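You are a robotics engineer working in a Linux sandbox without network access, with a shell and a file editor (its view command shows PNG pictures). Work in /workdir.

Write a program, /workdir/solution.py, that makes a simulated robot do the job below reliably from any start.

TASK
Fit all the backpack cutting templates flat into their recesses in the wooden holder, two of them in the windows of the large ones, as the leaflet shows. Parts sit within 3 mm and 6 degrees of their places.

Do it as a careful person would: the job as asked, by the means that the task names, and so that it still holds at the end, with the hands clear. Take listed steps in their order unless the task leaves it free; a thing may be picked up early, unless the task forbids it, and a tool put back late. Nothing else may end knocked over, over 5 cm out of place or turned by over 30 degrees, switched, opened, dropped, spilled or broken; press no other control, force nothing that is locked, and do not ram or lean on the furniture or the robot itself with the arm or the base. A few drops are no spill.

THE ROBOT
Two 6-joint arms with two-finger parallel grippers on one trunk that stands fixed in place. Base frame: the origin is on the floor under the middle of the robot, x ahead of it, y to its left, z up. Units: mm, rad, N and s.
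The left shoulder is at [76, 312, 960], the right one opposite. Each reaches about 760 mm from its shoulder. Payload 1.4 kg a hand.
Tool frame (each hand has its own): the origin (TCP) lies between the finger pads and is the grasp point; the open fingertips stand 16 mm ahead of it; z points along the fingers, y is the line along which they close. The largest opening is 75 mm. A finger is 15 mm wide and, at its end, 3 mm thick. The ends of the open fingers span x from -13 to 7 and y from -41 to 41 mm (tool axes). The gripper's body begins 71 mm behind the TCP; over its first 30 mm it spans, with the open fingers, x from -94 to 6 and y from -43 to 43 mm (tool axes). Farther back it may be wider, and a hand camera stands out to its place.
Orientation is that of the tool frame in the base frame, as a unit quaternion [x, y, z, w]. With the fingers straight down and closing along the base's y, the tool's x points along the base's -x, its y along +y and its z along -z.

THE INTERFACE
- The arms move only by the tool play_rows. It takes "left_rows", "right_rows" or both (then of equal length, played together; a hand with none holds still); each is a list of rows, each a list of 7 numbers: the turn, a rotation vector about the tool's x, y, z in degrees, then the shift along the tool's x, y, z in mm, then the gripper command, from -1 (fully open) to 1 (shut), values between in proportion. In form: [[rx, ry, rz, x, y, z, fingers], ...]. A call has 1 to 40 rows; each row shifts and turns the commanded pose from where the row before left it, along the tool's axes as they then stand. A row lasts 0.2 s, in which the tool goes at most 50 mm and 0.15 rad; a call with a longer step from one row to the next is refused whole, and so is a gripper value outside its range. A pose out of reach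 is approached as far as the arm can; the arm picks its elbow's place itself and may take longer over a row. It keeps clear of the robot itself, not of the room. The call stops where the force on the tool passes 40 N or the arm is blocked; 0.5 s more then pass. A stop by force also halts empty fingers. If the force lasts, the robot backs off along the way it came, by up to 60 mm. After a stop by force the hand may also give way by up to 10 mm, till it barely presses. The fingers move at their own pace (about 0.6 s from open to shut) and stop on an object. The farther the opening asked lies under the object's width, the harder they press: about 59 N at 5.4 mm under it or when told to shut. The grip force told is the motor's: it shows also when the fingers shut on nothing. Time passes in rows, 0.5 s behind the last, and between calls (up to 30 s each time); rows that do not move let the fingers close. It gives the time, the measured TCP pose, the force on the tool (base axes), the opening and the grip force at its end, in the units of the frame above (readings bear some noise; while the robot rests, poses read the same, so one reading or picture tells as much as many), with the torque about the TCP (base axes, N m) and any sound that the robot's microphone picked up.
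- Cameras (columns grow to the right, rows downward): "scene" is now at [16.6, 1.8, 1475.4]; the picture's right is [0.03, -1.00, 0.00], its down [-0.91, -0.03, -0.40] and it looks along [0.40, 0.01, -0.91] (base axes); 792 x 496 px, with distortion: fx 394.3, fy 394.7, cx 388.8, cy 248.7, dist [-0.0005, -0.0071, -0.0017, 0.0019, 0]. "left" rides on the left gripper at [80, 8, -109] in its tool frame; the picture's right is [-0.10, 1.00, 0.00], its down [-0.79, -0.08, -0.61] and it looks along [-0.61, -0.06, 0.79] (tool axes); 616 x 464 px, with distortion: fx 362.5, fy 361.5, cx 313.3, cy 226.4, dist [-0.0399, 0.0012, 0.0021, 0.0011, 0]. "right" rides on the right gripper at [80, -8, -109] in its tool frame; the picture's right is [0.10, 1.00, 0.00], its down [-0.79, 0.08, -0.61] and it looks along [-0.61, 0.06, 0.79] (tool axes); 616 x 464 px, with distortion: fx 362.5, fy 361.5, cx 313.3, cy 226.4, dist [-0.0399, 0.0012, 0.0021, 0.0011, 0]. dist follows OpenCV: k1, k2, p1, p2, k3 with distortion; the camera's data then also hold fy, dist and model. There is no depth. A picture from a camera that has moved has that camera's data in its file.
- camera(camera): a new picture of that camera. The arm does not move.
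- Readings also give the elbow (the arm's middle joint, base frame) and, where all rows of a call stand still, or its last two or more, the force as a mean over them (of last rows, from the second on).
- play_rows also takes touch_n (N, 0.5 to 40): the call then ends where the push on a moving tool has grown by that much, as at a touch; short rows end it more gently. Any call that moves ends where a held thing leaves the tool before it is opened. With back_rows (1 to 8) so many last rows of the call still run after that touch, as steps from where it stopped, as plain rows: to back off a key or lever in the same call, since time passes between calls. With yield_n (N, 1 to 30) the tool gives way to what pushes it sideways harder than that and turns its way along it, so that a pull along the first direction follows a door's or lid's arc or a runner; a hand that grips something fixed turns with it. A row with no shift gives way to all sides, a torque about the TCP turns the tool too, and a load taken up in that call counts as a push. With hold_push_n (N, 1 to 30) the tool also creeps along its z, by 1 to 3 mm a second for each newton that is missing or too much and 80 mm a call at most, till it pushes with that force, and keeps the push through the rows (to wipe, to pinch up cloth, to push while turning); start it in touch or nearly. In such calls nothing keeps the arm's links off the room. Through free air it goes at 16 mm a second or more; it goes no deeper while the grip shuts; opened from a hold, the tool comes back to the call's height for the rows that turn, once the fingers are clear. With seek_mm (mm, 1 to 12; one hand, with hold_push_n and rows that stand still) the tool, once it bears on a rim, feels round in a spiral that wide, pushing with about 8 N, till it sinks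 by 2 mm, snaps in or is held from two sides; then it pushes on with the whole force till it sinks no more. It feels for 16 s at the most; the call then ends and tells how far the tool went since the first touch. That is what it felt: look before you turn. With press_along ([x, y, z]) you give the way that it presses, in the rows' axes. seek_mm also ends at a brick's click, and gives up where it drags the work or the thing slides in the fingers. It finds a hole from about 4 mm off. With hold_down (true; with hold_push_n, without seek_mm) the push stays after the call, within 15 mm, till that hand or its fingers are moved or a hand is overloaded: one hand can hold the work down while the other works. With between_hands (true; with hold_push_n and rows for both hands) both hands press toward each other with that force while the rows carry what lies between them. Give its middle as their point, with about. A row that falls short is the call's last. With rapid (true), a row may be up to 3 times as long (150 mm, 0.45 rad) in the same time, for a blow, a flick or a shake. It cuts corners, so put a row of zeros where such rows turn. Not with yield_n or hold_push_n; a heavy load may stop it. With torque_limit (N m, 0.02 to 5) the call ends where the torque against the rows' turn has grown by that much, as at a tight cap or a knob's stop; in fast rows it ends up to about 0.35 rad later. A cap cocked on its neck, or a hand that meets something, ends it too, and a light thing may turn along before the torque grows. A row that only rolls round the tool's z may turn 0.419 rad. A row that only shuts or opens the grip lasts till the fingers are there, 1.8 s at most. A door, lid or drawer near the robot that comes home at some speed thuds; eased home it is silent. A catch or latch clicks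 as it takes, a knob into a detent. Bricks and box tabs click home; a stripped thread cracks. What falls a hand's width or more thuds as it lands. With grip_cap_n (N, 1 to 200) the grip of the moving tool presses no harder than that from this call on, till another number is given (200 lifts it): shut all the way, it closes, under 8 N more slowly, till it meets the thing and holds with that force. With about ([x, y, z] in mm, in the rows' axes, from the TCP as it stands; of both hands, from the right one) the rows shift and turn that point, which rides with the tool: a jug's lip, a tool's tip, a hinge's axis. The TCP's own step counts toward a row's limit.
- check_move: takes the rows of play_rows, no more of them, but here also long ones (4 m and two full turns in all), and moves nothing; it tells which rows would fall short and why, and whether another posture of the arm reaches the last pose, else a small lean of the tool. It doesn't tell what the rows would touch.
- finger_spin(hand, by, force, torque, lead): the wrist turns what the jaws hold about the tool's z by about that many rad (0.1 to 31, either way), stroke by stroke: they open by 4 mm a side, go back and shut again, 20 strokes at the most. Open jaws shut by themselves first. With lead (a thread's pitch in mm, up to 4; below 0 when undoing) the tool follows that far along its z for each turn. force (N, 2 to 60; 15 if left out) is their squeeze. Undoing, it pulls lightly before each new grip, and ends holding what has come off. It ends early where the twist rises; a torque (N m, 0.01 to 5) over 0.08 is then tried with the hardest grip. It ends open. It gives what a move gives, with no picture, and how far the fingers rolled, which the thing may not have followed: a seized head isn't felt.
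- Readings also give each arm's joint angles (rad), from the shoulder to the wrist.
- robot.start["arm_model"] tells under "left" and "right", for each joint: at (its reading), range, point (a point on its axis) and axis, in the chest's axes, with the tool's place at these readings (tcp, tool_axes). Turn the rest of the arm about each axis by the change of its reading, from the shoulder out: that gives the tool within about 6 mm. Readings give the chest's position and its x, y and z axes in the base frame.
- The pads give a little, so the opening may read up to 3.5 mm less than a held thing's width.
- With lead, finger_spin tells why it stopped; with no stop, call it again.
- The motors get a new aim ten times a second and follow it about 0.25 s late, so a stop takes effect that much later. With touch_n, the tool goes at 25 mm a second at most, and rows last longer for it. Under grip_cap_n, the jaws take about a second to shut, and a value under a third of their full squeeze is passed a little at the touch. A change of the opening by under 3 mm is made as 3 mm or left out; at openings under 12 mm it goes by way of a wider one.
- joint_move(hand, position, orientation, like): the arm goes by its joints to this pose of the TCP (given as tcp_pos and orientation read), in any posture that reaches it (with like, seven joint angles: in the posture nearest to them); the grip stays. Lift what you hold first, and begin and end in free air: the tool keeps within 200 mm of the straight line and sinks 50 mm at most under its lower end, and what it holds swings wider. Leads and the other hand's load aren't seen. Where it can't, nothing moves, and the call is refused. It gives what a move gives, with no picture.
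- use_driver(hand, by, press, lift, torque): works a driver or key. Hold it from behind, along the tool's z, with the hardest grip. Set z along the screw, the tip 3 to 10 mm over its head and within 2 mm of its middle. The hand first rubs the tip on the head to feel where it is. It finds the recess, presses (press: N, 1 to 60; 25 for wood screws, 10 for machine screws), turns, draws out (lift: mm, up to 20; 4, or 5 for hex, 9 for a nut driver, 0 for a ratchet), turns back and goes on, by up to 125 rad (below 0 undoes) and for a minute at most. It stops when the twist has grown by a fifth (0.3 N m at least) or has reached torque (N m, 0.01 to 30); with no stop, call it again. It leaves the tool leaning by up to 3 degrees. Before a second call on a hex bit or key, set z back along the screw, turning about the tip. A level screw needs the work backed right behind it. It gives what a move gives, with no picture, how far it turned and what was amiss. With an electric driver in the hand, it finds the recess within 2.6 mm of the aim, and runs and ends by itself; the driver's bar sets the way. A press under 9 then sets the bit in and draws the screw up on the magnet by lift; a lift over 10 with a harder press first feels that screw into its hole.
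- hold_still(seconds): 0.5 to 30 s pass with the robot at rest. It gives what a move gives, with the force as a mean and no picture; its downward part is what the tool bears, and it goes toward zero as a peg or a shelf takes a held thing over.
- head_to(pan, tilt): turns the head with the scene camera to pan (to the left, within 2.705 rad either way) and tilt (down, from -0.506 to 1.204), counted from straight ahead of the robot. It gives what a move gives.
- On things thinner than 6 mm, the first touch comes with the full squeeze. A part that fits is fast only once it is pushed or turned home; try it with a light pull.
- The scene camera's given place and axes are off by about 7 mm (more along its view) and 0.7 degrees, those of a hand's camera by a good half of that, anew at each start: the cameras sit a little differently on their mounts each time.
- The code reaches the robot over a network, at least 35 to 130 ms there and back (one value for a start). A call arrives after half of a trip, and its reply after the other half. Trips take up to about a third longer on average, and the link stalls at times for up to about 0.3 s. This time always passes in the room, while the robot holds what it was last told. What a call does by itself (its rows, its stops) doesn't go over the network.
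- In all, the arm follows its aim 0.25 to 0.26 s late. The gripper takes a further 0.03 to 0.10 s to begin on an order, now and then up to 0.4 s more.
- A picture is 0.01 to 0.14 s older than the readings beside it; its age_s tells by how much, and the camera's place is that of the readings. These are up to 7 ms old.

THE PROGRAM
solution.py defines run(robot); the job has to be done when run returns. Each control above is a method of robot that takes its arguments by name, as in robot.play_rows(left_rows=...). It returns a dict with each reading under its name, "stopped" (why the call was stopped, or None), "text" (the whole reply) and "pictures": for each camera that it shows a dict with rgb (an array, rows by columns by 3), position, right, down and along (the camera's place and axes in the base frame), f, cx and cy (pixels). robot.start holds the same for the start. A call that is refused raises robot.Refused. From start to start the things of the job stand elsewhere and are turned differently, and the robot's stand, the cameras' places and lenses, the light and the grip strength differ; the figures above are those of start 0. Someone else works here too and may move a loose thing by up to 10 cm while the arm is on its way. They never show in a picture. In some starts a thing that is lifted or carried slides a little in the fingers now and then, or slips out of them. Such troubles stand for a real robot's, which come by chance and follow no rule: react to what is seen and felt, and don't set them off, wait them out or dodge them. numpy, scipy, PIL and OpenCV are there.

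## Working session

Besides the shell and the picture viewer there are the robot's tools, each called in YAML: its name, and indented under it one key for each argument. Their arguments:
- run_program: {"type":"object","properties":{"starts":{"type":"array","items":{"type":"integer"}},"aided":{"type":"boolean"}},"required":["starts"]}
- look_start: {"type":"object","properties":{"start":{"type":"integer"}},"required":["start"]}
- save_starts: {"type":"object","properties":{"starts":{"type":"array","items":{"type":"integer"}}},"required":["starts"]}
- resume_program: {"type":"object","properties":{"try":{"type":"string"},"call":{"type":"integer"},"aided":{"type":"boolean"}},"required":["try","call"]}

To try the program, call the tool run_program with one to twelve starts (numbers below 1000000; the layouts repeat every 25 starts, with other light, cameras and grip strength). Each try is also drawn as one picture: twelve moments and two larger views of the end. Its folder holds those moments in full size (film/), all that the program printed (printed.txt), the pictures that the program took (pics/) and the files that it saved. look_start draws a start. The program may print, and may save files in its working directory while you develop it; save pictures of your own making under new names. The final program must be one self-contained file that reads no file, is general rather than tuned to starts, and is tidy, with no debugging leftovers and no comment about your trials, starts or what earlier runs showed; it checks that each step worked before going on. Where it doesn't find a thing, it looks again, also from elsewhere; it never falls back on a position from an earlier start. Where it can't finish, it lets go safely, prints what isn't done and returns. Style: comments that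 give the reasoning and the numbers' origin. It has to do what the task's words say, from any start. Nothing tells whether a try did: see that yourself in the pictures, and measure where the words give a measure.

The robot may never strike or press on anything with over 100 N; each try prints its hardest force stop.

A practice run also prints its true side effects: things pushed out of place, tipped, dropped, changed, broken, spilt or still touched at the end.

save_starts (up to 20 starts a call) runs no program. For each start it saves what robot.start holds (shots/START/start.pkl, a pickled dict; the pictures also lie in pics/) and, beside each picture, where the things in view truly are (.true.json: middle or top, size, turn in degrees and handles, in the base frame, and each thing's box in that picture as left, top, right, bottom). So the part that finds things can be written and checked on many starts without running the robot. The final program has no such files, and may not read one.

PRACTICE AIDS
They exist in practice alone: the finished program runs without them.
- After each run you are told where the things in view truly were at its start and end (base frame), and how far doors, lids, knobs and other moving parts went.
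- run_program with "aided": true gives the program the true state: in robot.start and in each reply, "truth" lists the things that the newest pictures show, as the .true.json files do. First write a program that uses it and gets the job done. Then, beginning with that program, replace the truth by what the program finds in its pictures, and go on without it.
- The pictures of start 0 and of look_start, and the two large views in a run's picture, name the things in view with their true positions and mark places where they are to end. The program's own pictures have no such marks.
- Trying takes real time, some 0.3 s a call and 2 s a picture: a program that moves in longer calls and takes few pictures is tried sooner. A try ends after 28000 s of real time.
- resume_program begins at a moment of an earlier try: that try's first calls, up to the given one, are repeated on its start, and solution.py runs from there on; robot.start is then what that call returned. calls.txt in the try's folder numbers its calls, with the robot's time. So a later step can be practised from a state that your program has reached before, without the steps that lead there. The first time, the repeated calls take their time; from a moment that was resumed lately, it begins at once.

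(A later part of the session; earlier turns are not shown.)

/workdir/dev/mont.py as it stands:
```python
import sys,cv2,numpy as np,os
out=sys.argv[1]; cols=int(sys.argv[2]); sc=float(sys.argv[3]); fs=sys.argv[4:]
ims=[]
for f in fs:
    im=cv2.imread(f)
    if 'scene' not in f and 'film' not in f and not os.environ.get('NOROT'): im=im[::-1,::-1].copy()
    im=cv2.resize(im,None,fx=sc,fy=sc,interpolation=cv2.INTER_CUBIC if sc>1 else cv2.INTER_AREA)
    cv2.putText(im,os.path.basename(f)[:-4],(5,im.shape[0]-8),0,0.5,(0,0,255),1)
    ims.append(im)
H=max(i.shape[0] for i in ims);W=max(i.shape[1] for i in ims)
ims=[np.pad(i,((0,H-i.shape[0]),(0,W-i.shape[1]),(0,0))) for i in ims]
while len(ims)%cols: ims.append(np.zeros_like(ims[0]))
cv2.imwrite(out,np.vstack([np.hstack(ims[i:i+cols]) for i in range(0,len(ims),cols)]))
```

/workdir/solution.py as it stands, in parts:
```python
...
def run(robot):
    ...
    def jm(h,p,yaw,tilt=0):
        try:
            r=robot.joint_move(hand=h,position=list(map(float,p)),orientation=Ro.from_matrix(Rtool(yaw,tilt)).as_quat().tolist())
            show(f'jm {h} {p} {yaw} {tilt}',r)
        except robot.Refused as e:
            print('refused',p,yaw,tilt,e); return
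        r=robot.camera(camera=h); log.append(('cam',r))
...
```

View /workdir/v/a.png

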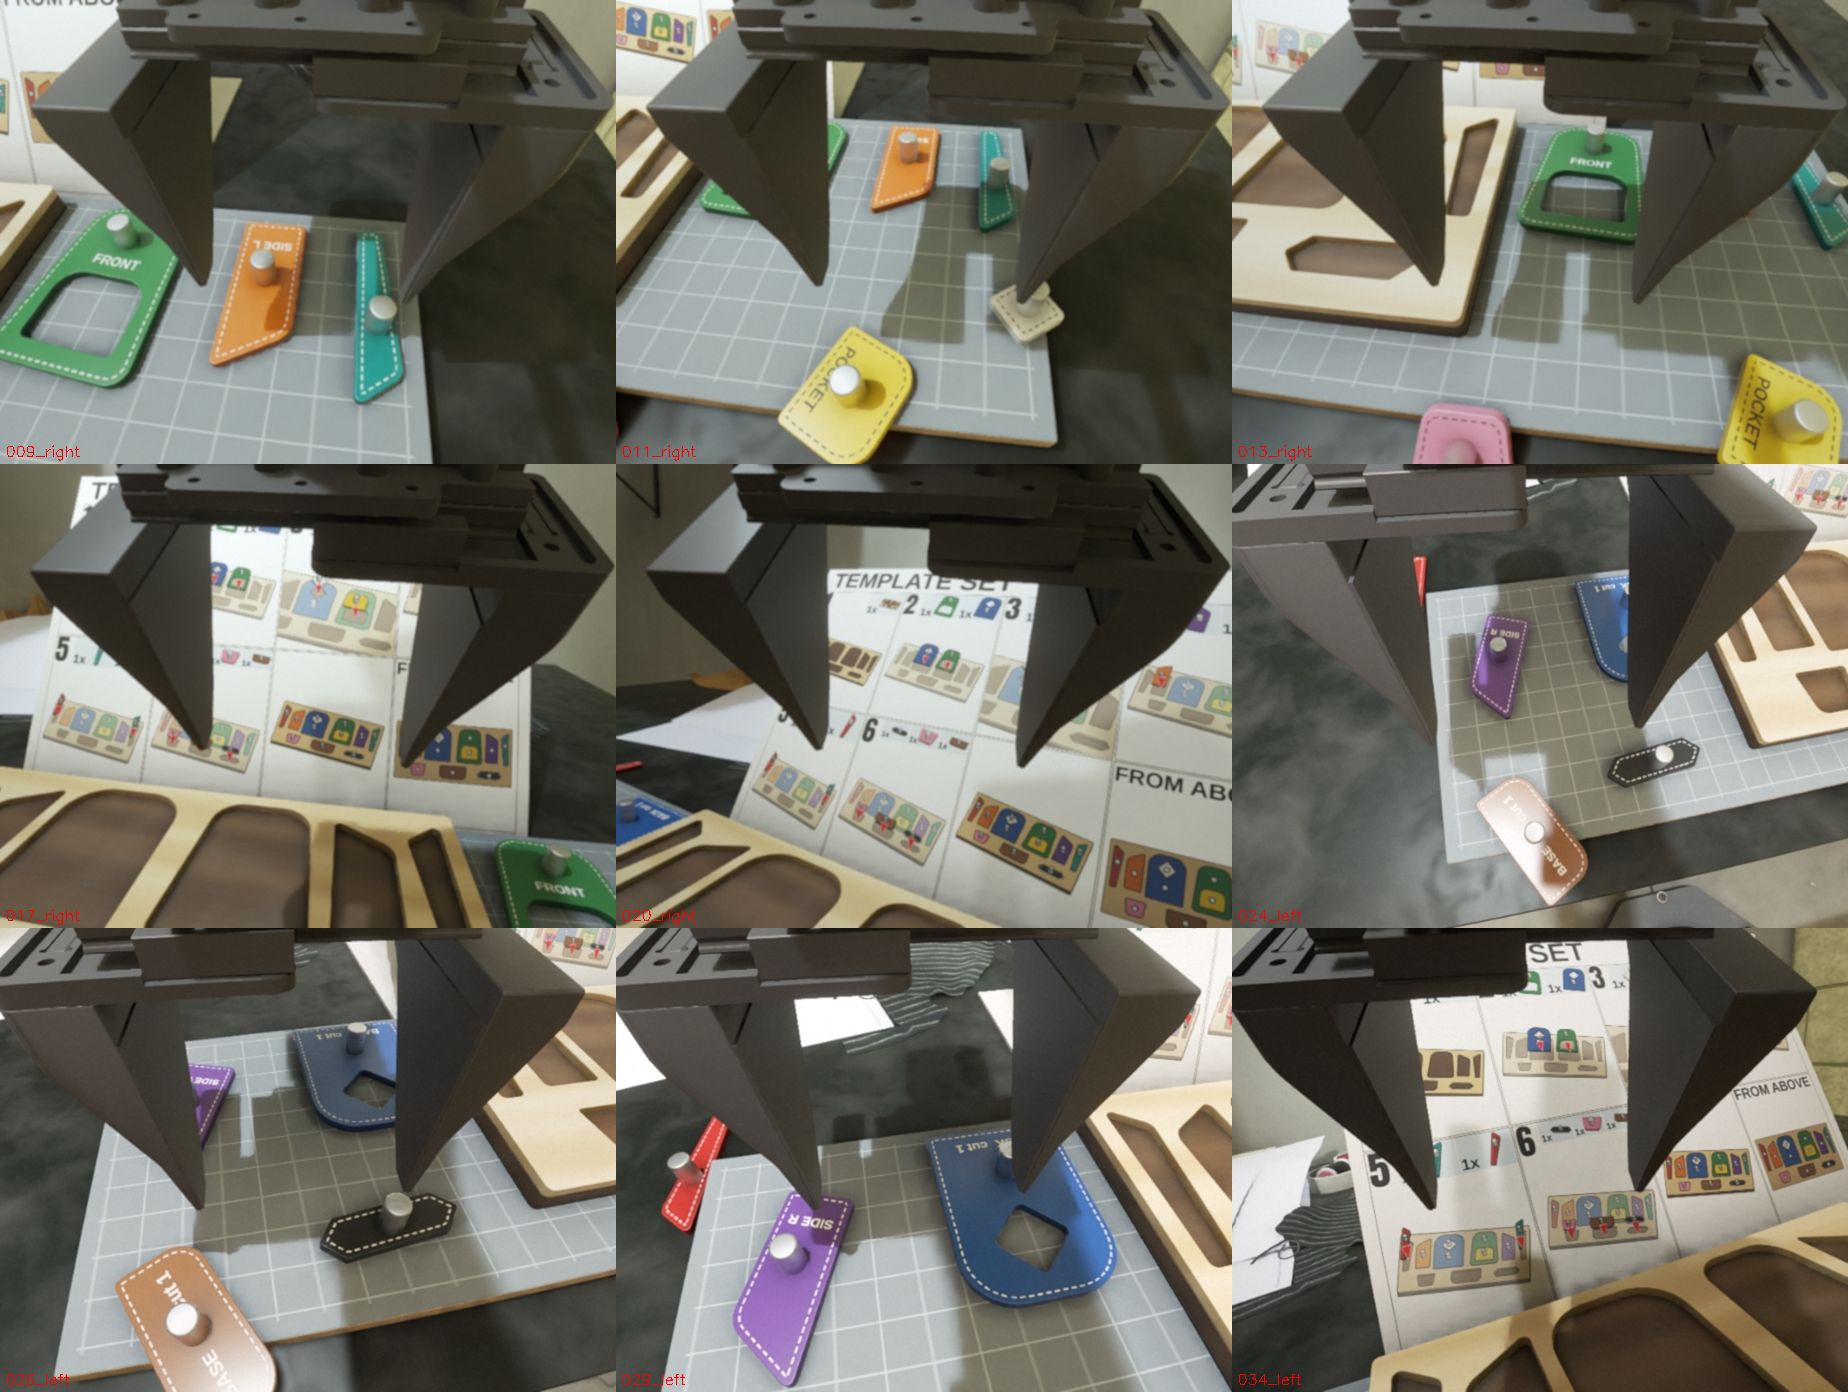

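```bash
cd /workdir; cat > dev/k.py <<'E'
import numpy as np, pickle, time, cv2
from scipy.spatial.transform import Rotation as Ro
np.set_printoptions(precision=2,suppress=True,linewidth=170)
SIDE={'left':1.0,'right':-1.0}
QLO=np.array([-2.583,-1.536,0.035,-1.536,0.035,-2.059]);QHI=np.array([3.019,2.059,3.054,1.536,3.107,2.059])
def rot(ax,a):
    a=np.asarray(a,float);T=np.zeros(a.shape+(4,4));c,s=np.cos(a),np.sin(a)
    i,j=(ax+1)%3,(ax+2)%3
    T[...,ax,ax]=1;T[...,3,3]=1;T[...,i,i]=c;T[...,j,j]=c;T[...,i,j]=-s;T[...,j,i]=s
    return T
def tr(x,y=None,z=None):
    p=np.asarray(x,float) if y is None else np.stack(np.broadcast_arrays(x,y,z),-1)
    T=np.zeros(p.shape[:-1]+(4,4));T[...]=np.eye(4);T[...,:3,3]=p;return T
def inv(T):
    I=np.zeros_like(T);Rt=np.swapaxes(T[...,:3,:3],-1,-2);I[...,:3,:3]=Rt;I[...,:3,3]=-(Rt@T[...,:3,3:])[...,0];I[...,3,3]=1;return I
def fk(h,q):
    s=SIDE[h];q=np.asarray(q,float);H=np.pi/2
    return (tr(60,300*s,960)@rot(2,-s*q[...,0])@tr(20,0,0)@rot(1,q[...,1])@tr(0,0,264)@rot(1,q[...,2]-H)@tr(245,0,60)@rot(1,q[...,3]-H)
        @tr(0,0,-74)@rot(0,s*(q[...,4]-H))@rot(2,s*q[...,5])@tr(-44,0,-166.35)@rot(1,np.pi))
def ik(h,T):
    s=SIDE[h];x,z=T[...,:3,0],T[...,:3,2]
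    W=T[...,:3,3]-44*x-166.35*z-[60,300*s,960]
    az=np.arctan2(W[...,1],W[...,0])
    L=(rot(2,-az)@T@rot(1,np.pi))[...,:3,:3]
    pitch=np.arctan2(L[...,0,2],L[...,2,2]);side=-np.arcsin(np.clip(L[...,1,2],-1,1));roll=np.arctan2(L[...,1,0],L[...,1,1])
    r=np.hypot(W[...,0],W[...,1])-20+74*np.sin(pitch);v=W[...,2]+74*np.cos(pitch)
    d=np.hypot(r,v);F=np.hypot(245,60)
    e=np.arccos(np.clip((d*d-264**2-F*F)/(2*264*F),-1,1))
    q2=np.arctan2(r,v)-np.arctan2(F*np.sin(e),264+F*np.cos(e));q3=e+np.arctan2(60,245)
    return np.stack([-s*az,q2,q3,pitch+np.pi-q2-q3,s*side+np.pi/2,s*roll],-1),d
def ok(h,T,m=0.05):
    q,d=ik(h,T);return (d<510)&(q>QLO+m).all(-1)&(q<QHI-m).all(-1)
def tool(p,yaw,tilt=0,side=0):
    return tr(p)@rot(2,np.radians(yaw))@rot(0,np.radians(side))@rot(1,np.pi-np.radians(tilt))
def pose(r,h):
    T=tr(r[h+'_tcp_pos']);T[:3,:3]=Ro.from_quat(r[h+'_orientation']).as_matrix();return T
def joints(r,h): return np.delete(np.array(r[h+'_joint angles']),2)
def camT(p):
    T=tr(p['position']);R=np.stack([p['right'],p['down'],p['along']],1);u,_,vt=np.linalg.svd(R);T[:3,:3]=u@vt;return T
def ap(T,P): return np.asarray(P)@np.swapaxes(T[...,:3,:3],-1,-2)+T[...,None,:3,3]
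def proj(p,Pc):
    x,y=Pc[...,0]/Pc[...,2],Pc[...,1]/Pc[...,2];k1,k2,p1,p2,k3=p['dist'];r2=x*x+y*y;g=1+r2*(k1+r2*(k2+r2*k3))
    return np.stack([p['f']*(x*g+2*p1*x*y+p2*(r2+2*x*x))+p['cx'],p['fy']*(y*g+p1*(r2+2*y*y)+2*p2*x*y)+p['cy']],-1)
def ex(v):
    T=tr(v[:3]);T[:3,:3]=Ro.from_rotvec(v[3:]).as_matrix();return T
def lg(T): return np.r_[T[:3,3],Ro.from_matrix(T[:3,:3]).as_rotvec()]
def lgd(T):
    v=lg(T);v[3:]*=180/np.pi;return v
E
cat > dev/t1.py <<'E'
from k import *
log=pickle.load(open('runs/004_start0/log.pkl','rb'))
for tag,r in log:
    if tag=='cam':
        h=list(r['pictures'])[0]
        T=pose(r,h);q=joints(r,h)
        print(h,lgd(inv(T)@fk(h,q)),(ik(h,T)[0]-q)*1000,lgd(inv(T)@camT(r['pictures'][h])))
print(r.keys()); print(r['truth'])
E
PYTHONPATH=dev python3 dev/t1.py
```

```text
Traceback (most recent call last):
  File "/workdir/dev/t1.py", line 1, in <module>
    from k import *
  File "/workdir/dev/k.py", line 1, in <module>
    import numpy as np, pickle, time, cv2
ModuleNotFoundError: No module named 'cv2'
```

```bash
cd /workdir; echo $PYTHONPATH; python3 dev/t1.py
```

```text
  File "/workdir/dev/t1.py", line 6, in <module>
    T=pose(r,h);q=joints(r,h)
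  File "/workdir/dev/k.py", line 36, in pose
    T=tr(r[h+'_tcp_pos']);T[:3,:3]=Ro.from_quat(r[h+'_orientation']).as_matrix();return T
         ~^^^^^^^^^^^^^^
KeyError: 'right_tcp_pos'
```

```bash
cd /workdir; cat > dev/t1.py <<'E'
from k import *
log=pickle.load(open('runs/004_start0/log.pkl','rb'))
for tag,r in log:
    if tag=='cam':
        h=list(r['pictures'])[0]
        T=pose(last,h);q=joints(last,h)
        print(h,lgd(inv(T)@fk(h,q)),(ik(h,T)[0]-q)*1000,lgd(inv(T)@camT(r['pictures'][h])))
    else: last=r
print(r.keys(),r['text']); print(r['truth']); print(last.keys())
E
python3 dev/t1.py
```

```text
right [ 0.07 -0.12  0.04 -0.03  0.05 -0.  ] [ 0.4  -0.99  1.55 -1.43  0.43  0.42] [  79.58   -6.58 -109.1   -30.59  -27.68   80.73]
right [-0.35 -0.15 -0.01 -0.02 -0.1  -0.  ] [0.49 0.19 0.04 1.36 0.7  0.52] [  80.78   -7.6  -108.87  -30.55  -27.58   81.14]
right [-0.36  0.3  -0.1  -0.07 -0.08 -0.11] [-0.44  0.15  0.44  0.95  1.04  1.56] [  80.54   -7.16 -109.12  -30.63  -27.56   80.94]
right [ 0.15 -0.16  0.22  0.01  0.08  0.1 ] [ 0.7  -0.78  0.45 -0.85  0.73 -1.46] [  80.61   -6.65 -110.21  -30.63  -27.54   81.11]
right [ 0.4  -0.13  0.11 -0.02  0.14  0.06] [ 0.59 -0.99  1.23 -2.65  0.9  -0.79] [  80.32   -8.07 -109.58  -30.51  -27.59   81.15]
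right [ 0.16  0.01 -0.11 -0.02  0.09  0.11] [ 0.35 -0.92  1.32 -2.04  0.13 -1.61] [  80.51   -8.22 -109.34  -30.49  -27.56   81.26]
left [ 0.46  0.35  0.4  -0.03  0.1  -0.04] [ 0.72  0.45 -2.56  0.41 -0.65 -0.01] [  79.83    7.54 -109.41  -28.47  -31.37   91.65]
left [-0.47 -0.24 -0.3   0.02 -0.03 -0.06] [-0.22 -0.73  2.6  -1.37  0.3  -1.23] [  81.36    8.08 -109.73  -28.4   -31.35   91.71]
left [0.04 0.15 0.16 0.02 0.04 0.  ] [ 0.45 -0.62  0.39 -0.37  0.46  0.45] [  79.25    7.58 -108.79  -28.46  -31.39   91.69]
left [-0.12  0.02 -0.44  0.05 -0.15  0.06] [  0.28  26.07 -50.83  27.24   1.06   1.27] [  80.39    8.04 -108.49  -28.43  -31.34   91.75]
left [-0.67  0.4  -0.13 -0.08 -0.11 -0.05] [ 0.51  0.33  0.69  0.57 -1.67 -0.09] [  81.25    6.87 -109.09  -28.3   -31.34   91.93]
left [ 0.01 -0.25  0.13  0.08 -0.01 -0.17] [ 0.33 -0.04 -0.44  0.38  1.39 -2.69] [  80.53    8.52 -108.56  -28.4   -31.15   91.46]
dict_keys(['stopped', 'text', 'taken', 'truth', 'pictures']) taken
[{'name': 'back panel template', 'centre': [514.0, 192.0, 780.0], 'size': [78.0, 104.0, 24.0], 'yaw': 90.0, 'tilt': 0, 'foot_top_z': [768.0, 792.0]}, {'name': 'front panel template', 'centre': [514.0, -272.0, 780.0], 'size': [76.0, 104.0, 24.0], 'yaw': -96.0, 'tilt': 0, 'foot_top_z': [768.0, 792.0]}, {'name': 'left gusset template', 'centre': [519.0, -358.0, 780.0], 'size': [36.0, 88.0, 24.0], 'yaw': 90.0, 'tilt': 0, 'foot_top_z': [768.0, 792.0]}, {'name': 'right gusset template', 'centre': [495.0, 307.0, 780.0], 'size': [36.0, 88.0, 24.0], 'yaw': 70.0, 'tilt': 0, 'foot_top_z': [768.0, 792.0]}, {'name': 'left strap template', 'centre': [588.0, 375.0, 762.0], 'size': [22.0, 97.0, 24.0], 'yaw': 83.0, 'tilt': 0, 'foot_top_z': [750.0, 774.0]}, {'name': 'right strap template', 'centre': [515.0, -418.0, 780.0],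 'size': [22.0, 97.0, 24.0], 'yaw': 90.0, 'tilt': 0, 'foot_top_z': [768.0, 792.0]}, {'name': 'bag floor template', 'centre': [366.0, 303.0, 780.0], 'size': [78.0, 38.0, 24.0], 'yaw': 28.0, 'tilt': 0, 'foot_top_z': [768.0, 792.0]}, {'name': 'side pocket template', 'centre': [342.0, -225.0, 770.0], 'size': [43.0, 34.0, 24.0], 'yaw': 90.0, 'tilt': 44, 'foot_top_z': [749.0, 790.0]}, {'name': 'handle template', 'centre': [398.0, 211.0, 780.0], 'size': [70.0, 22.0, 24.0], 'yaw': 96.0, 'tilt': 0, 'foot_top_z': [768.0, 792.0]}, {'name': 'front pocket template', 'centre': [367.0, -354.0, 780.0], 'size': [50.0, 40.0, 24.0], 'yaw': 155.0, 'tilt': 0, 'foot_top_z': [768.0, 792.0]}, {'name': 'lash patch template', 'centre': [416.0, -430.0, 780.0], 'size': [34.0, 34.0, 24.0], 'yaw': 170.0, 'tilt': 0, 'foot_top_z': [768.0, 792.0]}, {'name': 'template holder', 'centre': [482.0, -40.0, 777.0], 'size': [352.0, 176.0, 18.0], 'yaw': -90.0, 'tilt': 0, 'foot_top_z': [768.0, 786.0]}, {'name': 'grey project board', 'centre': [468.0, -40.0, 759.0], 'size': [800.0, 220.0, 18.0], 'yaw': -90.0, 'tilt': 0, 'foot_top_z': [750.0, 768.0]}, {'name': 'leaflet', 'centre': [681.0, -75.0, 883.0], 'size': [420.0, 193.0, 265.0], 'yaw': -90.0, 'tilt': 0, 'foot_top_z': [750.0, 1016.0]}]
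dict_keys(['stopped', 'text', 'time_s', 'left_tcp_pos', 'left_orientation', 'left_ft_force', 'left_torque', 'left_width', 'left_gripper_force', 'left_joint angles', 'left_elbow', 'right_tcp_pos', 'right_orientation', 'right_ft_force', 'right_torque', 'right_width', 'right_gripper_force', 'right_joint angles', 'right_elbow', 'chest position', 'chest axes', 'head pan, tilt', 'truth', 'pictures'])
```

```bash
cd /workdir; cat > dev/xb.py <<'E'

class X:
    def __init__(s,robot):
        s.r=robot;s.last=robot.start;s.cmd={h:pose(robot.start,h) for h in SIDE};s.g={h:-1 for h in SIDE};s.log=[];s.t0=time.time()
    def note(s,tag,h,r):
        s.last=r;s.log.append(dict(kind='move',tag=tag,h=h,cmd=s.cmd[h].copy(),r={k:v for k,v in r.items() if k!='pictures'}))
    def jm(s,h,T,tag=''):
        try: r=s.r.joint_move(hand=h,position=T[:3,3].tolist(),orientation=Ro.from_matrix(T[:3,:3]).as_quat().tolist())
        except s.r.Refused as e: print('refused',tag,e);return False
        s.cmd[h]=T.copy();s.note(tag,h,r);return True
    def go(s,h,T,tag='',v=30,g=None,still=1,**kw):
        if g is not None: s.g[h]=g
        A=s.cmd[h];d=lg(inv(A)@T);n=int(max(1,np.ceil(np.linalg.norm(d[:3])/v),np.ceil(np.linalg.norm(d[3:])/0.12)))
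        rows=[];P=A
        for i in range(n):
            Q=A@ex(d*(i+1)/n);e=lgd(inv(P)@Q);rows.append([*e[3:],*e[:3],s.g[h]]);P=Q
        rows+=[[0,0,0,0,0,0,s.g[h]]]*still
        r=s.r.play_rows(**{h+'_rows':[[float(x) for x in w] for w in rows]},**kw)
        s.cmd[h]=T.copy();s.note(tag,h,r)
        if r['stopped']: print('stopped',tag,r['stopped'])
        return r
    def pic(s,c,tag=''):
        r=s.r.camera(camera=c);s.log.append(dict(kind='pic',tag=tag,c=c,p=r['pictures'][c],truth=r.get('truth'),r={k:v for k,v in s.last.items() if k!='pictures'},cmd={k:v.copy() for k,v in s.cmd.items()}))
        return r['pictures'][c]
    def save(s): pickle.dump(s.log,open('log.pkl','wb'));print('real',time.time()-s.t0)
E
cat > dev/e2.py <<'E'

def run(robot):
    x=X(robot)
    rng=np.random.default_rng(0)
    # fingers at several openings
    x.jm('right',tool([380,-380,900],0));x.jm('left',tool([380,300,900],0))
    for h in SIDE:
        for g in [-1,0,0.68,1,-1]:
            x.go(h,x.cmd[h],f'g{g}',g=g,still=4);x.pic(h,f'g{g}')
    # parts
    for h,pts in [('right',[(480,-322,840),(485,-408,830),(485,-468,830),(375,-390,830),(365,-325,830),(330,-510,820)]),('left',[(480,142,840),(495,229,830),(420,348,820),(375,245,830),(375,136,830)])]:
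        for p in pts:
            for yaw in (-50,50):
                T=tool(p,yaw)@tr(0,0,0)
                T=tr(np.array(p)-[20,0,0])@rot(2,np.radians(yaw))@tr(15,0,0)@rot(1,np.pi)
                if ok(h,T): x.go(h,T,'part');x.pic(h,'part')
                else: print('no',p,yaw)
        x.go(h,tool([380,SIDE[h]*330,900],0))
    # holder
    for h in ['right','left']:
        n=0
        for k in range(4000):
            c=np.array([432+rng.uniform(-50,50),-90+rng.uniform(-130,130)+(0 if h=='right' else 40),786])
            R=tool([0,0,0],rng.uniform(-100,100),rng.uniform(-10,15),rng.uniform(-20,20))
            d=rng.uniform(150,230)
            v=R[:3,:3]@np.array([-0.45,0,0.89]);p=c-v*d-R[:3,:3]@[80,0,-109]
            T=R.copy();T[:3,3]=p
            if p[2]<825 or p[0]>500 or not ok(h,T,0.15): continue
            if not x.jm(h,tr(0,0,0)@T if False else T,'holder') if False else False: continue
            x.go(h,T,'holder',v=40);x.pic(h,'holder');n+=1
            if n>=(12 if h=='right' else 7): break
        if h=='right':
            T0=tool([440,-120,840],20);x.go(h,T0,'step0');x.pic(h,'step')
            for ax in range(3):
                for k in [1,2,3,4,5,6,5,4,3,2,1,0,-1,-2,-3,-4,-3,-2,-1,0]:
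                    d=np.zeros(3);d[ax]=k;x.go(h,tr(d)@T0,f'step{ax} {k}',still=0)
                    if k in (6,-4): x.pic(h,'step')
        x.go(h,tool([330,SIDE[h]*350,920],0))
    x.save()
E
cat dev/k.py dev/xb.py dev/e2.py > solution.py
```

```text
(no output)
```

run_program:
  starts: [10]
  aided: true

```text
start 10: the program ran to its end; ended at 216 s after 176 calls; force stops 0; side effects: none; picture: runs/005_start10/film.png
truly, at the start (base frame, mm): back panel template middle [464.0, 142.0, 780.0], turned 90.0 degrees; front panel template middle [464.0, -322.0, 780.0], turned -96.0 degrees; left gusset template middle [469.0, -408.0, 780.0], turned 90.0 degrees; right gusset template middle [482.0, 229.0, 780.0], turned -104.0 degrees; left strap template middle [400.0, 348.0, 762.0], turned 49.0 degrees; right strap template middle [465.0, -468.0, 780.0], turned 90.0 degrees; bag floor template middle [350.0, 245.0, 780.0], turned 90.0 degrees; side pocket template middle [342.0, -325.0, 780.0], turned 54.0 degrees; handle template middle [356.0, 136.0, 780.0], turned 134.0 degrees; front pocket template middle [350.0, -390.0, 780.0], turned 180.0 degrees; lash patch template middle [324.0, -526.0, 760.0], turned 19.0 degrees
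truly, at the end (base frame, mm): back panel template middle [464.0, 142.0, 780.0], turned 90.0 degrees; front panel template middle [464.0, -322.0, 780.0], turned -96.0 degrees; left gusset template middle [469.0, -408.0, 780.0], turned 90.0 degrees; right gusset template middle [482.0, 229.0, 780.0], turned -104.0 degrees; left strap template middle [400.0, 348.0, 762.0], turned 49.0 degrees; right strap template middle [465.0, -468.0, 780.0], turned 90.0 degrees; bag floor template middle [350.0, 245.0, 780.0], turned 90.0 degrees; side pocket template middle [342.0, -325.0, 780.0], turned 54.0 degrees; handle template middle [356.0, 136.0, 780.0], turned 134.0 degrees; front pocket template middle [350.0, -390.0, 780.0], turned 180.0 degrees; lash patch template middle [324.0, -526.0, 760.0], turned 19.0 degrees; grey project board middle [418.0, -90.0, 759.0], turned -90.0 degrees; template holder middle [432.0, -90.0, 777.0], turned -90.0 degrees; leaflet middle [631.0, -125.0, 883.0], turned -90.0 degrees
real 275.3431935310364
```

```bash
cd /workdir; cat runs/005_start10/printed.txt; cat > dev/t2.py <<'E'
from k import *
log=pickle.load(open('runs/005_start10/log.pkl','rb'))
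import os
os.makedirs('v/e2',exist_ok=True)
i=0
for e in log:
    if e['kind']=='pic':
        cv2.imwrite(f"v/e2/{i:02d}_{e['c']}_{e['tag']}.png",e['p']['rgb'][:,:,::-1]);i+=1
    elif e['tag'].startswith('step'):
        h=e['h'];T=pose(e['r'],h);qc=ik(h,e['cmd'])[0];q=joints(e['r'],h)
        print(e['tag'].ljust(9),e['r']['time_s'],T[:3,3]-[440,-120,840],((q-qc)*1000).round(0),e['r'][h+'_ft_force'])
E
python3 dev/t2.py; ls v/e2
```

```text
real 275.3431935310364
step0     142.6 [-24.5 -30.1  40.5] [-176. -462.  611. -435. -215.  359.] [-0.9, -0.1, 0.1]
step0 1   143.5 [-24.5 -30.5  39.6] [-175. -465.  619. -438. -215.  356.] [-1.1, -1.0, 0.7]
step0 2   144.3 [-23.4 -31.   40.7] [-175. -469.  620. -438. -215.  355.] [-1.0, -0.4, -0.7]
step0 3   145.1 [-22.9 -30.7  40.2] [-174. -470.  625. -440. -215.  354.] [-0.7, 0.0, 0.0]
step0 4   145.9 [-22.  -31.2  39.8] [-175. -471.  630. -443. -215.  354.] [-0.9, -0.4, -0.5]
step0 5   146.7 [-21.5 -31.4  39.3] [-174. -473.  636. -447. -215.  355.] [-1.6, -0.3, -1.0]
step0 6   147.4 [-21.4 -31.8  39.7] [-175. -477.  643. -448. -215.  352.] [-0.8, 0.0, -0.7]
step0 5   148.4 [-21.3 -31.9  39.7] [-176. -473.  635. -445. -215.  351.] [-0.6, 0.2, -0.5]
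step0 4   149.2 [-21.4 -31.7  39.7] [-177. -469.  627. -441. -215.  350.] [0.0, -0.1, -0.9]
step0 3   150.0 [-21.3 -31.8  39.6] [-176. -465.  620. -438. -213.  349.] [-1.3, 0.0, -0.7]
step0 2   150.8 [-21.5 -31.4  39.5] [-175. -460.  612. -434. -213.  348.] [0.0, 0.3, -0.5]
step0 1   151.5 [-21.9 -31.   39.7] [-176. -456.  605. -431. -213.  347.] [0.5, -0.4, 0.8]
step0 0   152.3 [-22.4 -30.7  39.4] [-176. -452.  598. -430. -211.  349.] [0.8, -1.3, 0.4]
step0 -1  153.1 [-22.5 -30.7  39.5] [-176. -448.  591. -426. -213.  348.] [1.1, -1.0, 0.3]
step0 -2  153.9 [-24.8 -30.9  37.3] [-175. -446.  592. -425. -211.  347.] [0.8, -0.6, 0.2]
step0 -3  154.7 [-25.2 -30.3  37.2] [-174. -442.  585. -422. -211.  348.] [1.0, -0.1, -0.5]
step0 -4  155.6 [-26.8 -29.8  35.6] [-173. -438.  584. -420. -211.  348.] [1.3, 0.0, -0.1]
step0 -3  156.4 [-26.8 -29.8  35.6] [-172. -442.  592. -423. -211.  349.] [1.3, -0.6, -0.2]
step0 -2  157.2 [-26.9 -29.8  35.6] [-171. -446.  599. -426. -211.  350.] [0.5, 0.4, -0.6]
step0 -1  158.0 [-26.7 -30.   35.6] [-170. -450.  607. -429. -211.  351.] [0.0, -0.4, -0.1]
step0 0   158.8 [-26.6 -30.3  35.6] [-172. -452.  614. -433. -211.  352.] [-0.3, -0.1, 0.8]
step1 1   159.6 [-26.5 -30.3  35.7] [-173. -454.  615. -434. -211.  350.] [-1.2, -0.3, -0.6]
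step1 2   160.4 [-26.5 -30.   35.7] [-173. -456.  619. -436. -211.  348.] [-0.2, -0.3, -0.5]
step1 3   161.2 [-25.7 -29.8  36.4] [-175. -458.  622. -437. -211.  346.] [-0.7, -0.7, 0.1]
step1 4   162.0 [-24.5 -29.1  37.5] [-177. -460.  619. -439. -211.  346.] [-0.6, 0.8, -1.1]
step1 5   162.8 [-22.5 -28.5  39.2] [-179. -462.  616. -438. -211.  342.] [-0.7, -0.6, 0.1]
step1 6   163.6 [-22.7 -27.6  40.1] [-178. -464.  616. -437. -210.  342.] [-0.8, -1.0, -0.2]
step1 5   164.5 [-22.7 -27.6  40.1] [-176. -462.  613. -436. -210.  344.] [-0.5, -0.5, 0.3]
step1 4   165.3 [-22.6 -27.8  40. ] [-176. -460.  611. -434. -210.  346.] [-0.7, -1.0, -0.2]
step1 3   166.1 [-22.7 -27.7  40.1] [-174. -458.  608. -432. -210.  348.] [-0.5, 0.1, 0.1]
step1 2   166.9 [-22.6 -28.   40.1] [-172. -456.  604. -431. -210.  350.] [0.6, -0.1, 0.1]
step1 1   167.7 [-22.3 -28.2  40. ] [-171. -454.  600. -429. -210.  352.] [0.5, 1.0, -0.1]
step1 0   168.5 [-23.1 -28.4  39.2] [-170. -454.  600. -430. -210.  354.] [1.7, -0.1, -0.4]
step1 -1  169.3 [-23.1 -28.7  39.1] [-168. -450.  597. -428. -210.  355.] [0.5, 0.5, -0.5]
step1 -2  170.1 [-23.2 -29.8  38.8] [-168. -448.  593. -427. -210.  355.] [0.2, 0.0, -0.5]
step1 -3  170.9 [-24.4 -30.2  37.7] [-166. -448.  595. -425. -210.  357.] [1.8, 0.9, 0.6]
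step1 -4  171.7 [-25.4 -30.8  36.8] [-166. -446.  595. -426. -210.  359.] [1.8, -0.2, 0.6]
step1 -3  172.6 [-25.5 -30.7  36.7] [-168. -448.  599. -427. -210.  357.] [1.2, 0.3, -0.4]
step1 -2  173.4 [-25.5 -30.6  36.7] [-168. -450.  602. -429. -210.  355.] [1.5, 1.1, -0.4]
step1 -1  174.2 [-25.5 -30.6  36.7] [-170. -450.  606. -430. -210.  353.] [-0.1, 1.2, -0.4]
step1 0   175.0 [-25.4 -30.2  36.6] [-172. -452.  609. -432. -210.  352.] [-0.3, 0.1, -0.3]
step2 1   175.8 [-25.3 -30.4  36.7] [-172. -453.  611. -435. -210.  352.] [-0.4, -0.6, 0.1]
step2 2   176.6 [-25.3 -30.4  36.8] [-172. -452.  614. -438. -210.  352.] [0.1, 1.1, -0.2]
step2 3   177.3 [-25.5 -30.5  36.9] [-172. -451.  616. -439. -210.  352.] [0.5, 0.0, 0.1]
step2 4   178.1 [-25.5 -30.5  36.9] [-172. -450.  618. -443. -210.  352.] [0.1, 0.7, -0.6]
step2 5   178.9 [-26.2 -30.5  37. ] [-172. -449.  620. -442. -210.  352.] [0.4, 0.5, 0.4]
step2 6   179.8 [-27.1 -30.2  37.2] [-170. -448.  623. -444. -210.  352.] [-0.4, 1.2, -0.1]
step2 5   180.7 [-27.1 -30.6  37.3] [-172. -449.  620. -439. -210.  352.] [0.1, 0.7, -0.8]
step2 4   181.5 [-27.  -30.6  37.3] [-172. -450.  618. -436. -210.  352.] [0.5, 0.5, -0.5]
step2 3   182.3 [-27.  -30.5  37.3] [-170. -451.  616. -432. -210.  352.] [0.5, -0.1, -0.9]
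step2 2   183.1 [-26.6 -30.7  37.6] [-172. -452.  614. -431. -210.  352.] [1.3, 0.2, 0.7]
step2 1   183.9 [-26.3 -30.4  37.6] [-172. -453.  611. -429. -210.  352.] [1.0, -0.4, 0.3]
step2 0   184.7 [-26.1 -30.1  37.4] [-170. -454.  609. -428. -210.  352.] [0.0, 0.1, -0.6]
step2 -1  185.5 [-26.1 -30.   37.4] [-170. -455.  607. -424. -210.  352.] [-0.2, 0.2, 0.4]
step2 -2  186.3 [-25.5 -29.2  37.4] [-169. -456.  605. -425. -210.  352.] [-0.2, -0.9, -0.2]
step2 -3  187.1 [-25.  -28.9  37.3] [-169. -457.  602. -423. -210.  352.] [-0.9, -0.4, -0.2]
step2 -4  187.9 [-23.4 -29.   37.5] [-170. -458.  600. -427. -210.  352.] [0.6, -1.0, 0.5]
step2 -3  188.8 [-23.5 -29.1  37.6] [-170. -457.  602. -430. -210.  352.] [-0.1, 0.5, -0.4]
step2 -2  189.6 [-23.4 -29.3  37.6] [-170. -456.  605. -433. -210.  352.] [-0.5, 0.5, 0.7]
step2 -1  190.4 [-23.3 -29.4  37.6] [-170. -455.  607. -436. -210.  352.] [-0.6, 0.2, -0.2]
step2 0   191.2 [-23.3 -29.5  37.7] [-170. -454.  609. -440. -210.  352.] [-0.2, 0.7, -0.3]
00_left_g-1.png
01_left_g0.png
02_left_g0.68.png
03_left_g1.png
04_left_g-1.png
05_right_g-1.png
06_right_g0.png
07_right_g0.68.png
08_right_g1.png
09_right_g-1.png
10_right_part.png
11_right_part.png
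12_right_part.png
13_right_part.png
14_right_part.png
15_right_part.png
16_right_part.png
17_right_part.png
18_right_part.png
19_right_part.png
20_right_part.png
21_right_part.png
22_left_part.png
23_left_part.png
24_left_part.png
25_left_part.png
26_left_part.png
27_left_part.png
28_left_part.png
29_left_part.png
30_left_part.png
31_left_part.png
32_right_holder.png
33_right_holder.png
34_right_holder.png
35_right_holder.png
36_right_holder.png
37_right_holder.png
38_right_holder.png
39_right_holder.png
40_right_holder.png
41_right_holder.png
42_right_holder.png
43_right_holder.png
44_right_step.png
45_right_step.png
46_right_step.png
47_right_step.png
48_right_step.png
49_right_step.png
50_right_step.png
51_left_holder.png
52_left_holder.png
53_left_holder.png
54_left_holder.png
55_left_holder.png
56_left_holder.png
57_left_holder.png
```

```bash
cd /workdir; cat > dev/t2.py <<'E'
from k import *
log=pickle.load(open('runs/005_start10/log.pkl','rb'))
prev={}
for e in log:
    if e['kind']=='move' and not e['tag'][:5] in('step1','step2') and not e['tag'].startswith('step0 '):
        h=e['h'];T=pose(e['r'],h);qc=ik(h,e['cmd'])[0];q=joints(e['r'],h)
        extra=[l for l in e['r']['text'].split('\n') if not any(l.startswith(k) for k in ('time_s','left_','right_','chest','head'))]
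        print(h[0],e['tag'].ljust(7),e['r']['time_s'],e['cmd'][:3,3].round(0),(T[:3,3]-e['cmd'][:3,3]).round(1),lgd(inv(e['cmd'])@T)[3:].round(1),e['r'][h+'_width'],extra)
E
python3 dev/t2.py
```

```text
r         1.1 [ 380. -380.  900.] [-4.8 -1.7  1.5] [0.1 0.3 0.1] 75.0 []
l         2.2 [380. 300. 900.] [0.1 2.  5.9] [-0.2 -0.7  0.2] 75.0 []
l g-1     3.8 [380. 300. 900.] [-0.2  0.5  3.8] [-0.2 -0.3  0.3] 75.0 ["left joints allow a turn about the tool's z of: [2.094, -2.094]"]
l g0      5.7 [380. 300. 900.] [-0.4  0.7  3.4] [-0.2 -0.2  0.2] 38.0 ["left joints allow a turn about the tool's z of: [2.094, -2.094]"]
l g0.68   7.6 [380. 300. 900.] [0.1 0.4 3. ] [-0.2 -0.3  0.3] 12.0 ["left joints allow a turn about the tool's z of: [2.094, -2.094]"]
l g1      9.5 [380. 300. 900.] [0.1 0.5 2.7] [-0.2 -0.2  0.1] 0.0 ["left joints allow a turn about the tool's z of: [2.094, -2.094]"]
l g-1     11.6 [380. 300. 900.] [0.8 0.2 2.4] [-0.2 -0.3  0.2] 75.0 ["left joints allow a turn about the tool's z of: [2.094, -2.094]"]
r g-1     13.3 [ 380. -380.  900.] [-3.7 -0.5  1.9] [ 0.1  0.1 -0.1] 75.0 ["right joints allow a turn about the tool's z of: [2.269, -1.92]"]
r g0      15.6 [ 380. -380.  900.] [-2.7 -0.2  0.6] [ 0.1  0.3 -0.2] 38.0 ["right joints allow a turn about the tool's z of: [2.269, -1.92]"]
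r g0.68   17.4 [ 380. -380.  900.] [-1.8 -0.4  0.6] [ 0.1  0.2 -0.2] 12.0 ["right joints allow a turn about the tool's z of: [2.269, -1.92]"]
r g1      19.3 [ 380. -380.  900.] [-1.7 -0.3  0.6] [ 0.1  0.2 -0.3] 0.0 ["right joints allow a turn about the tool's z of: [2.269, -1.92]"]
r g-1     21.4 [ 380. -380.  900.] [-1.6 -0.3  0.7] [ 0.1  0.2 -0. ] 74.5 ["right joints allow a turn about the tool's z of: [2.269, -1.92]"]
r part    23.9 [ 470. -333.  840.] [-4.1 -2.2  1.7] [ 0.4  0.2 -0.1] 74.5 ["right joints allow a turn about the tool's z of: [1.222, -2.793]"]
r part    27.8 [ 470. -311.  840.] [-0.3 -1.8 -4. ] [-0.5  0.5  0.6] 74.5 ["right joints allow a turn about the tool's z of: [2.967, -1.222]"]
r part    31.8 [ 475. -419.  830.] [-1.1  1.1  1.6] [-0.1 -0.3 -0.5] 74.5 ["right joints allow a turn about the tool's z of: [1.396, -2.618]"]
r part    35.7 [ 475. -397.  830.] [-1.9 -1.8 -4.1] [-0.4  0.4  0.5] 74.5 ["right joints allow a turn about the tool's z of: [3.142, -1.047]"]
r part    39.6 [ 475. -479.  830.] [0.4 2.6 2.1] [ 0.  -0.3 -0.9] 74.5 ["right joints allow a turn about the tool's z of: [1.571, -2.443]"]
r part    43.5 [ 475. -457.  830.] [-2.  -1.4 -5.5] [-0.8  0.5  0.5] 74.5 ["right joints allow a turn about the tool's z of: [3.316, -0.873]"]
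r part    47.4 [ 365. -401.  830.] [-0.9  1.1 -2. ] [ 0.4  0.8 -0.9] 74.5 ["right joints allow a turn about the tool's z of: [1.571, -2.618]"]
r part    51.3 [ 365. -379.  830.] [ 0.8 -1.2 -3.9] [-0.8  0.5  0.7] 74.5 ["right joints allow a turn about the tool's z of: [3.142, -1.047]"]
r part    55.2 [ 355. -336.  830.] [-0.7  0.2 -2. ] [ 0.3  0.7 -0.6] 74.5 ["right joints allow a turn about the tool's z of: [1.396, -2.793]"]
r part    59.1 [ 355. -314.  830.] [-1.9 -1.2 -1.5] [-0.6  0.4  0.8] 74.5 ["right joints allow a turn about the tool's z of: [2.967, -1.222]"]
r part    63.0 [ 320. -521.  820.] [1.5 0.7 0.7] [ 0.  -0.3 -0.8] 74.5 ["right joints allow a turn about the tool's z of: [1.92, -2.269]"]
r part    66.8 [ 320. -499.  820.] [-0.9 -0.3 -4.3] [-0.9  0.1  0.5] 74.5 ["right joints allow a turn about the tool's z of: [3.665, -0.524]"]
r         69.3 [ 380. -330.  900.] [-2.3 -2.2  1.3] [-0.2 -0.2 -0.5] 74.5 ["right joints allow a turn about the tool's z of: [2.269, -1.92]"]
l part    71.8 [470. 131. 840.] [1.2 1.3 4.3] [-0.1 -0.6 -0.5] 75.0 ["left joints allow a turn about the tool's z of: [1.571, -2.618]"]
l part    75.6 [470. 153. 840.] [-2.6 -0.8 -4. ] [-0.7  0.4  0.5] 75.0 ["left joints allow a turn about the tool's z of: [3.316, -0.873]"]
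l part    79.5 [485. 218. 830.] [-0.4  1.1 -4.3] [ 0.3  0.5 -0.6] 75.0 ["left joints allow a turn about the tool's z of: [1.396, -2.793]"]
l part    83.4 [485. 240. 830.] [-1.  -2.1 -5.8] [-0.8  0.4  0.6] 75.0 ["left joints allow a turn about the tool's z of: [3.142, -1.047]"]
l part    87.3 [410. 337. 820.] [-1.  -4.3 -3.7] [ 0.4  0.7 -0.3] 75.0 ["left joints allow a turn about the tool's z of: [1.047, -3.142]"]
l part    91.2 [410. 359. 820.] [-2.  -0.9 -4.6] [-0.3  0.5  0.7] 75.0 ["left joints allow a turn about the tool's z of: [2.793, -1.396]"]
l part    95.2 [365. 234. 830.] [-0.5  1.1 -3.1] [ 0.7  0.3 -0.7] 75.0 ["left joints allow a turn about the tool's z of: [1.396, -2.793]"]
l part    99.2 [365. 256. 830.] [-0.2 -1.8 -3.3] [-0.5  0.5  0.5] 75.0 ["left joints allow a turn about the tool's z of: [3.142, -1.047]"]
l part    103.0 [365. 125. 830.] [ 0.2 -0.5  0.3] [ 0.1 -0.4 -0.7] 75.0 ["left joints allow a turn about the tool's z of: [1.745, -2.443]"]
l part    106.9 [365. 147. 830.] [-1.6 -2.2 -3.4] [-0.6  0.2  0.7] 75.0 ["left joints allow a turn about the tool's z of: [3.491, -0.698]"]
l         109.5 [380. 330. 900.] [-5.3  0.3 -3.6] [-0.3  0.6 -0.3] 75.0 ["left joints allow a turn about the tool's z of: [1.92, -2.269]"]
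r holder  113.0 [ 426. -144.  875.] [-1.5 -2.2 -2.4] [ 0.8  0.1 -0. ] 74.5 ["right joints allow a turn about the tool's z of: [0.175, -4.014]"]
r holder  114.3 [ 457. -147.  851.] [-28.5   1.3  19.4] [  -7.6   30.5 -161.1] 74.5 ['right hand out of reach, approached as far as the arm can: row 3 (row 3: joint 6 at its end (1 is at the shoulder); short by 2.0 mm and 0.105 rad)', "right joints allow a turn about the tool's z of: [0.0, -4.189]"]
r holder  115.2 [ 449. -114.  832.] [-20.5 -32.1  38.5] [-9.3 14.5 27.6] 74.5 ['right hand out of reach, approached as far as the arm can: row 1 (row 1: joint 6 at its end (1 is at the shoulder); short by 1.0 mm and 0.105 rad)', "right joints allow a turn about the tool's z of: [0.0, -4.189]"]
r holder  117.7 [ 423. -112.  850.] [-20.2 -29.   40.5] [-14.1   4.6  31.9] 74.5 ["right joints allow a turn about the tool's z of: [0.698, -3.491]"]
r holder  120.6 [ 430. -150.  857.] [-40.8 -26.1  23.1] [-8.5 20.1 24.5] 74.5 ["right joints allow a turn about the tool's z of: [0.0, -4.189]"]
r holder  123.3 [390.  22. 878.] [ 37.6 -43.2  81.1] [-23.7  -1.9  25.8] 74.5 ["right joints allow a turn about the tool's z of: [0.524, -3.665]"]
r holder  125.0 [402.  20. 881.] [ 32.2 -47.4  81. ] [-18.6 -10.7  27.8] 74.5 ["right joints allow a turn about the tool's z of: [1.047, -3.142]"]
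r holder  127.5 [ 466. -116.  866.] [-31.8 -49.5  37.9] [ -3.8 -19.2  27.7] 74.5 ["right joints allow a turn about the tool's z of: [2.269, -1.92]"]
r holder  129.2 [388. -36. 855.] [ 15.9 -26.3  63.9] [ -1.  -10.8  32.3] 74.5 ["right joints allow a turn about the tool's z of: [1.571, -2.443]"]
r holder  131.3 [396.  30. 827.] [ 48.8 -31.6  86.8] [  9.8 -19.6  27. ] 74.5 ["right joints allow a turn about the tool's z of: [2.269, -1.92]"]
r holder  133.0 [ 409. -108.  827.] [ -9.5 -12.3  37.5] [ 10.6 -12.8  29.6] 74.5 ["right joints allow a turn about the tool's z of: [2.793, -1.396]"]
r holder  138.9 [ 466. -158.  850.] [-45.8 -38.6  23.2] [-13.2  13.4  27.7] 74.5 ["right joints allow a turn about the tool's z of: [0.0, -4.189]"]
r step0   142.6 [ 440. -120.  840.] [-24.5 -30.1  40.5] [-15.1 -14.   28.4] 74.5 ["right joints allow a turn about the tool's z of: [1.571, -2.618]"]
r         193.5 [ 330. -350.  920.] [-80.1  68.6 -48.9] [-17.8  -9.3  24. ] 74.5 ["right hand out of reach, approached as far as the arm can: row 8 (row 8: the arm would meet the robot's body; short by 21.0 mm and 0.035 rad)", "right joints allow a turn about the tool's z of: [1.92, 0.0]"]
l holder  197.1 [428.  89. 865.] [-1.1  3.1  2.3] [-0.5  0.3 -0.9] 75.0 ["left joints allow a turn about the tool's z of: [0.873, -3.142]"]
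l holder  202.4 [411.  69. 872.] [ 0.5 -0.1 -3.6] [-0.8  0.2  0.3] 75.0 ["left joints allow a turn about the tool's z of: [3.665, -0.524]"]
l holder  204.7 [408.  67. 846.] [-1.5  3.9  0.8] [-0.6 -0.2 -1. ] 75.0 ["left joints allow a turn about the tool's z of: [2.793, -1.222]"]
l holder  207.8 [372.   5. 875.] [0.6 0.5 1.6] [ 0.2 -0.7 -0.9] 75.0 ["left joints allow a turn about the tool's z of: [1.745, -2.443]"]
l holder  209.5 [451.  66. 833.] [0.8 0.2 3.1] [-0.6  0.2 -0.4] 75.0 ["left joints allow a turn about the tool's z of: [1.047, -3.142]"]
l holder  211.2 [427.  69. 874.] [ 1.6  0.7 -5. ] [ 0.8 -0.  -0. ] 75.0 ["left joints allow a turn about the tool's z of: [1.396, -2.793]"]
l holder  212.5 [406.   5. 862.] [-0.9  3.8  2.9] [-0.3  0.5  0.2] 75.0 ["left joints allow a turn about the tool's z of: [1.396, -2.618]"]
l         215.8 [330. 350. 920.] [-4.4 -2.5 -4.6] [ 0.1  0.6 -0.1] 75.0 ["left joints allow a turn about the tool's z of: [1.92, -2.269]"]
```

```bash
cd /workdir; python3 dev/mont.py v/a.png 3 1 v/e2/0[0-3]* v/e2/07* v/e2/1[0-3]*;  python3 dev/mont.py v/b.png 3 1 v/e2/1[4-9]* v/e2/2[0-2]*; python3 dev/mont.py v/c.png 3 1 v/e2/2[3-9]* v/e2/3[01]*; python3 dev/mont.py v/d.png 4 0.75 v/e2/3[2-9]* v/e2/4[0-4]* v/e2/5[1-7]*
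```

```text
(no output)
```

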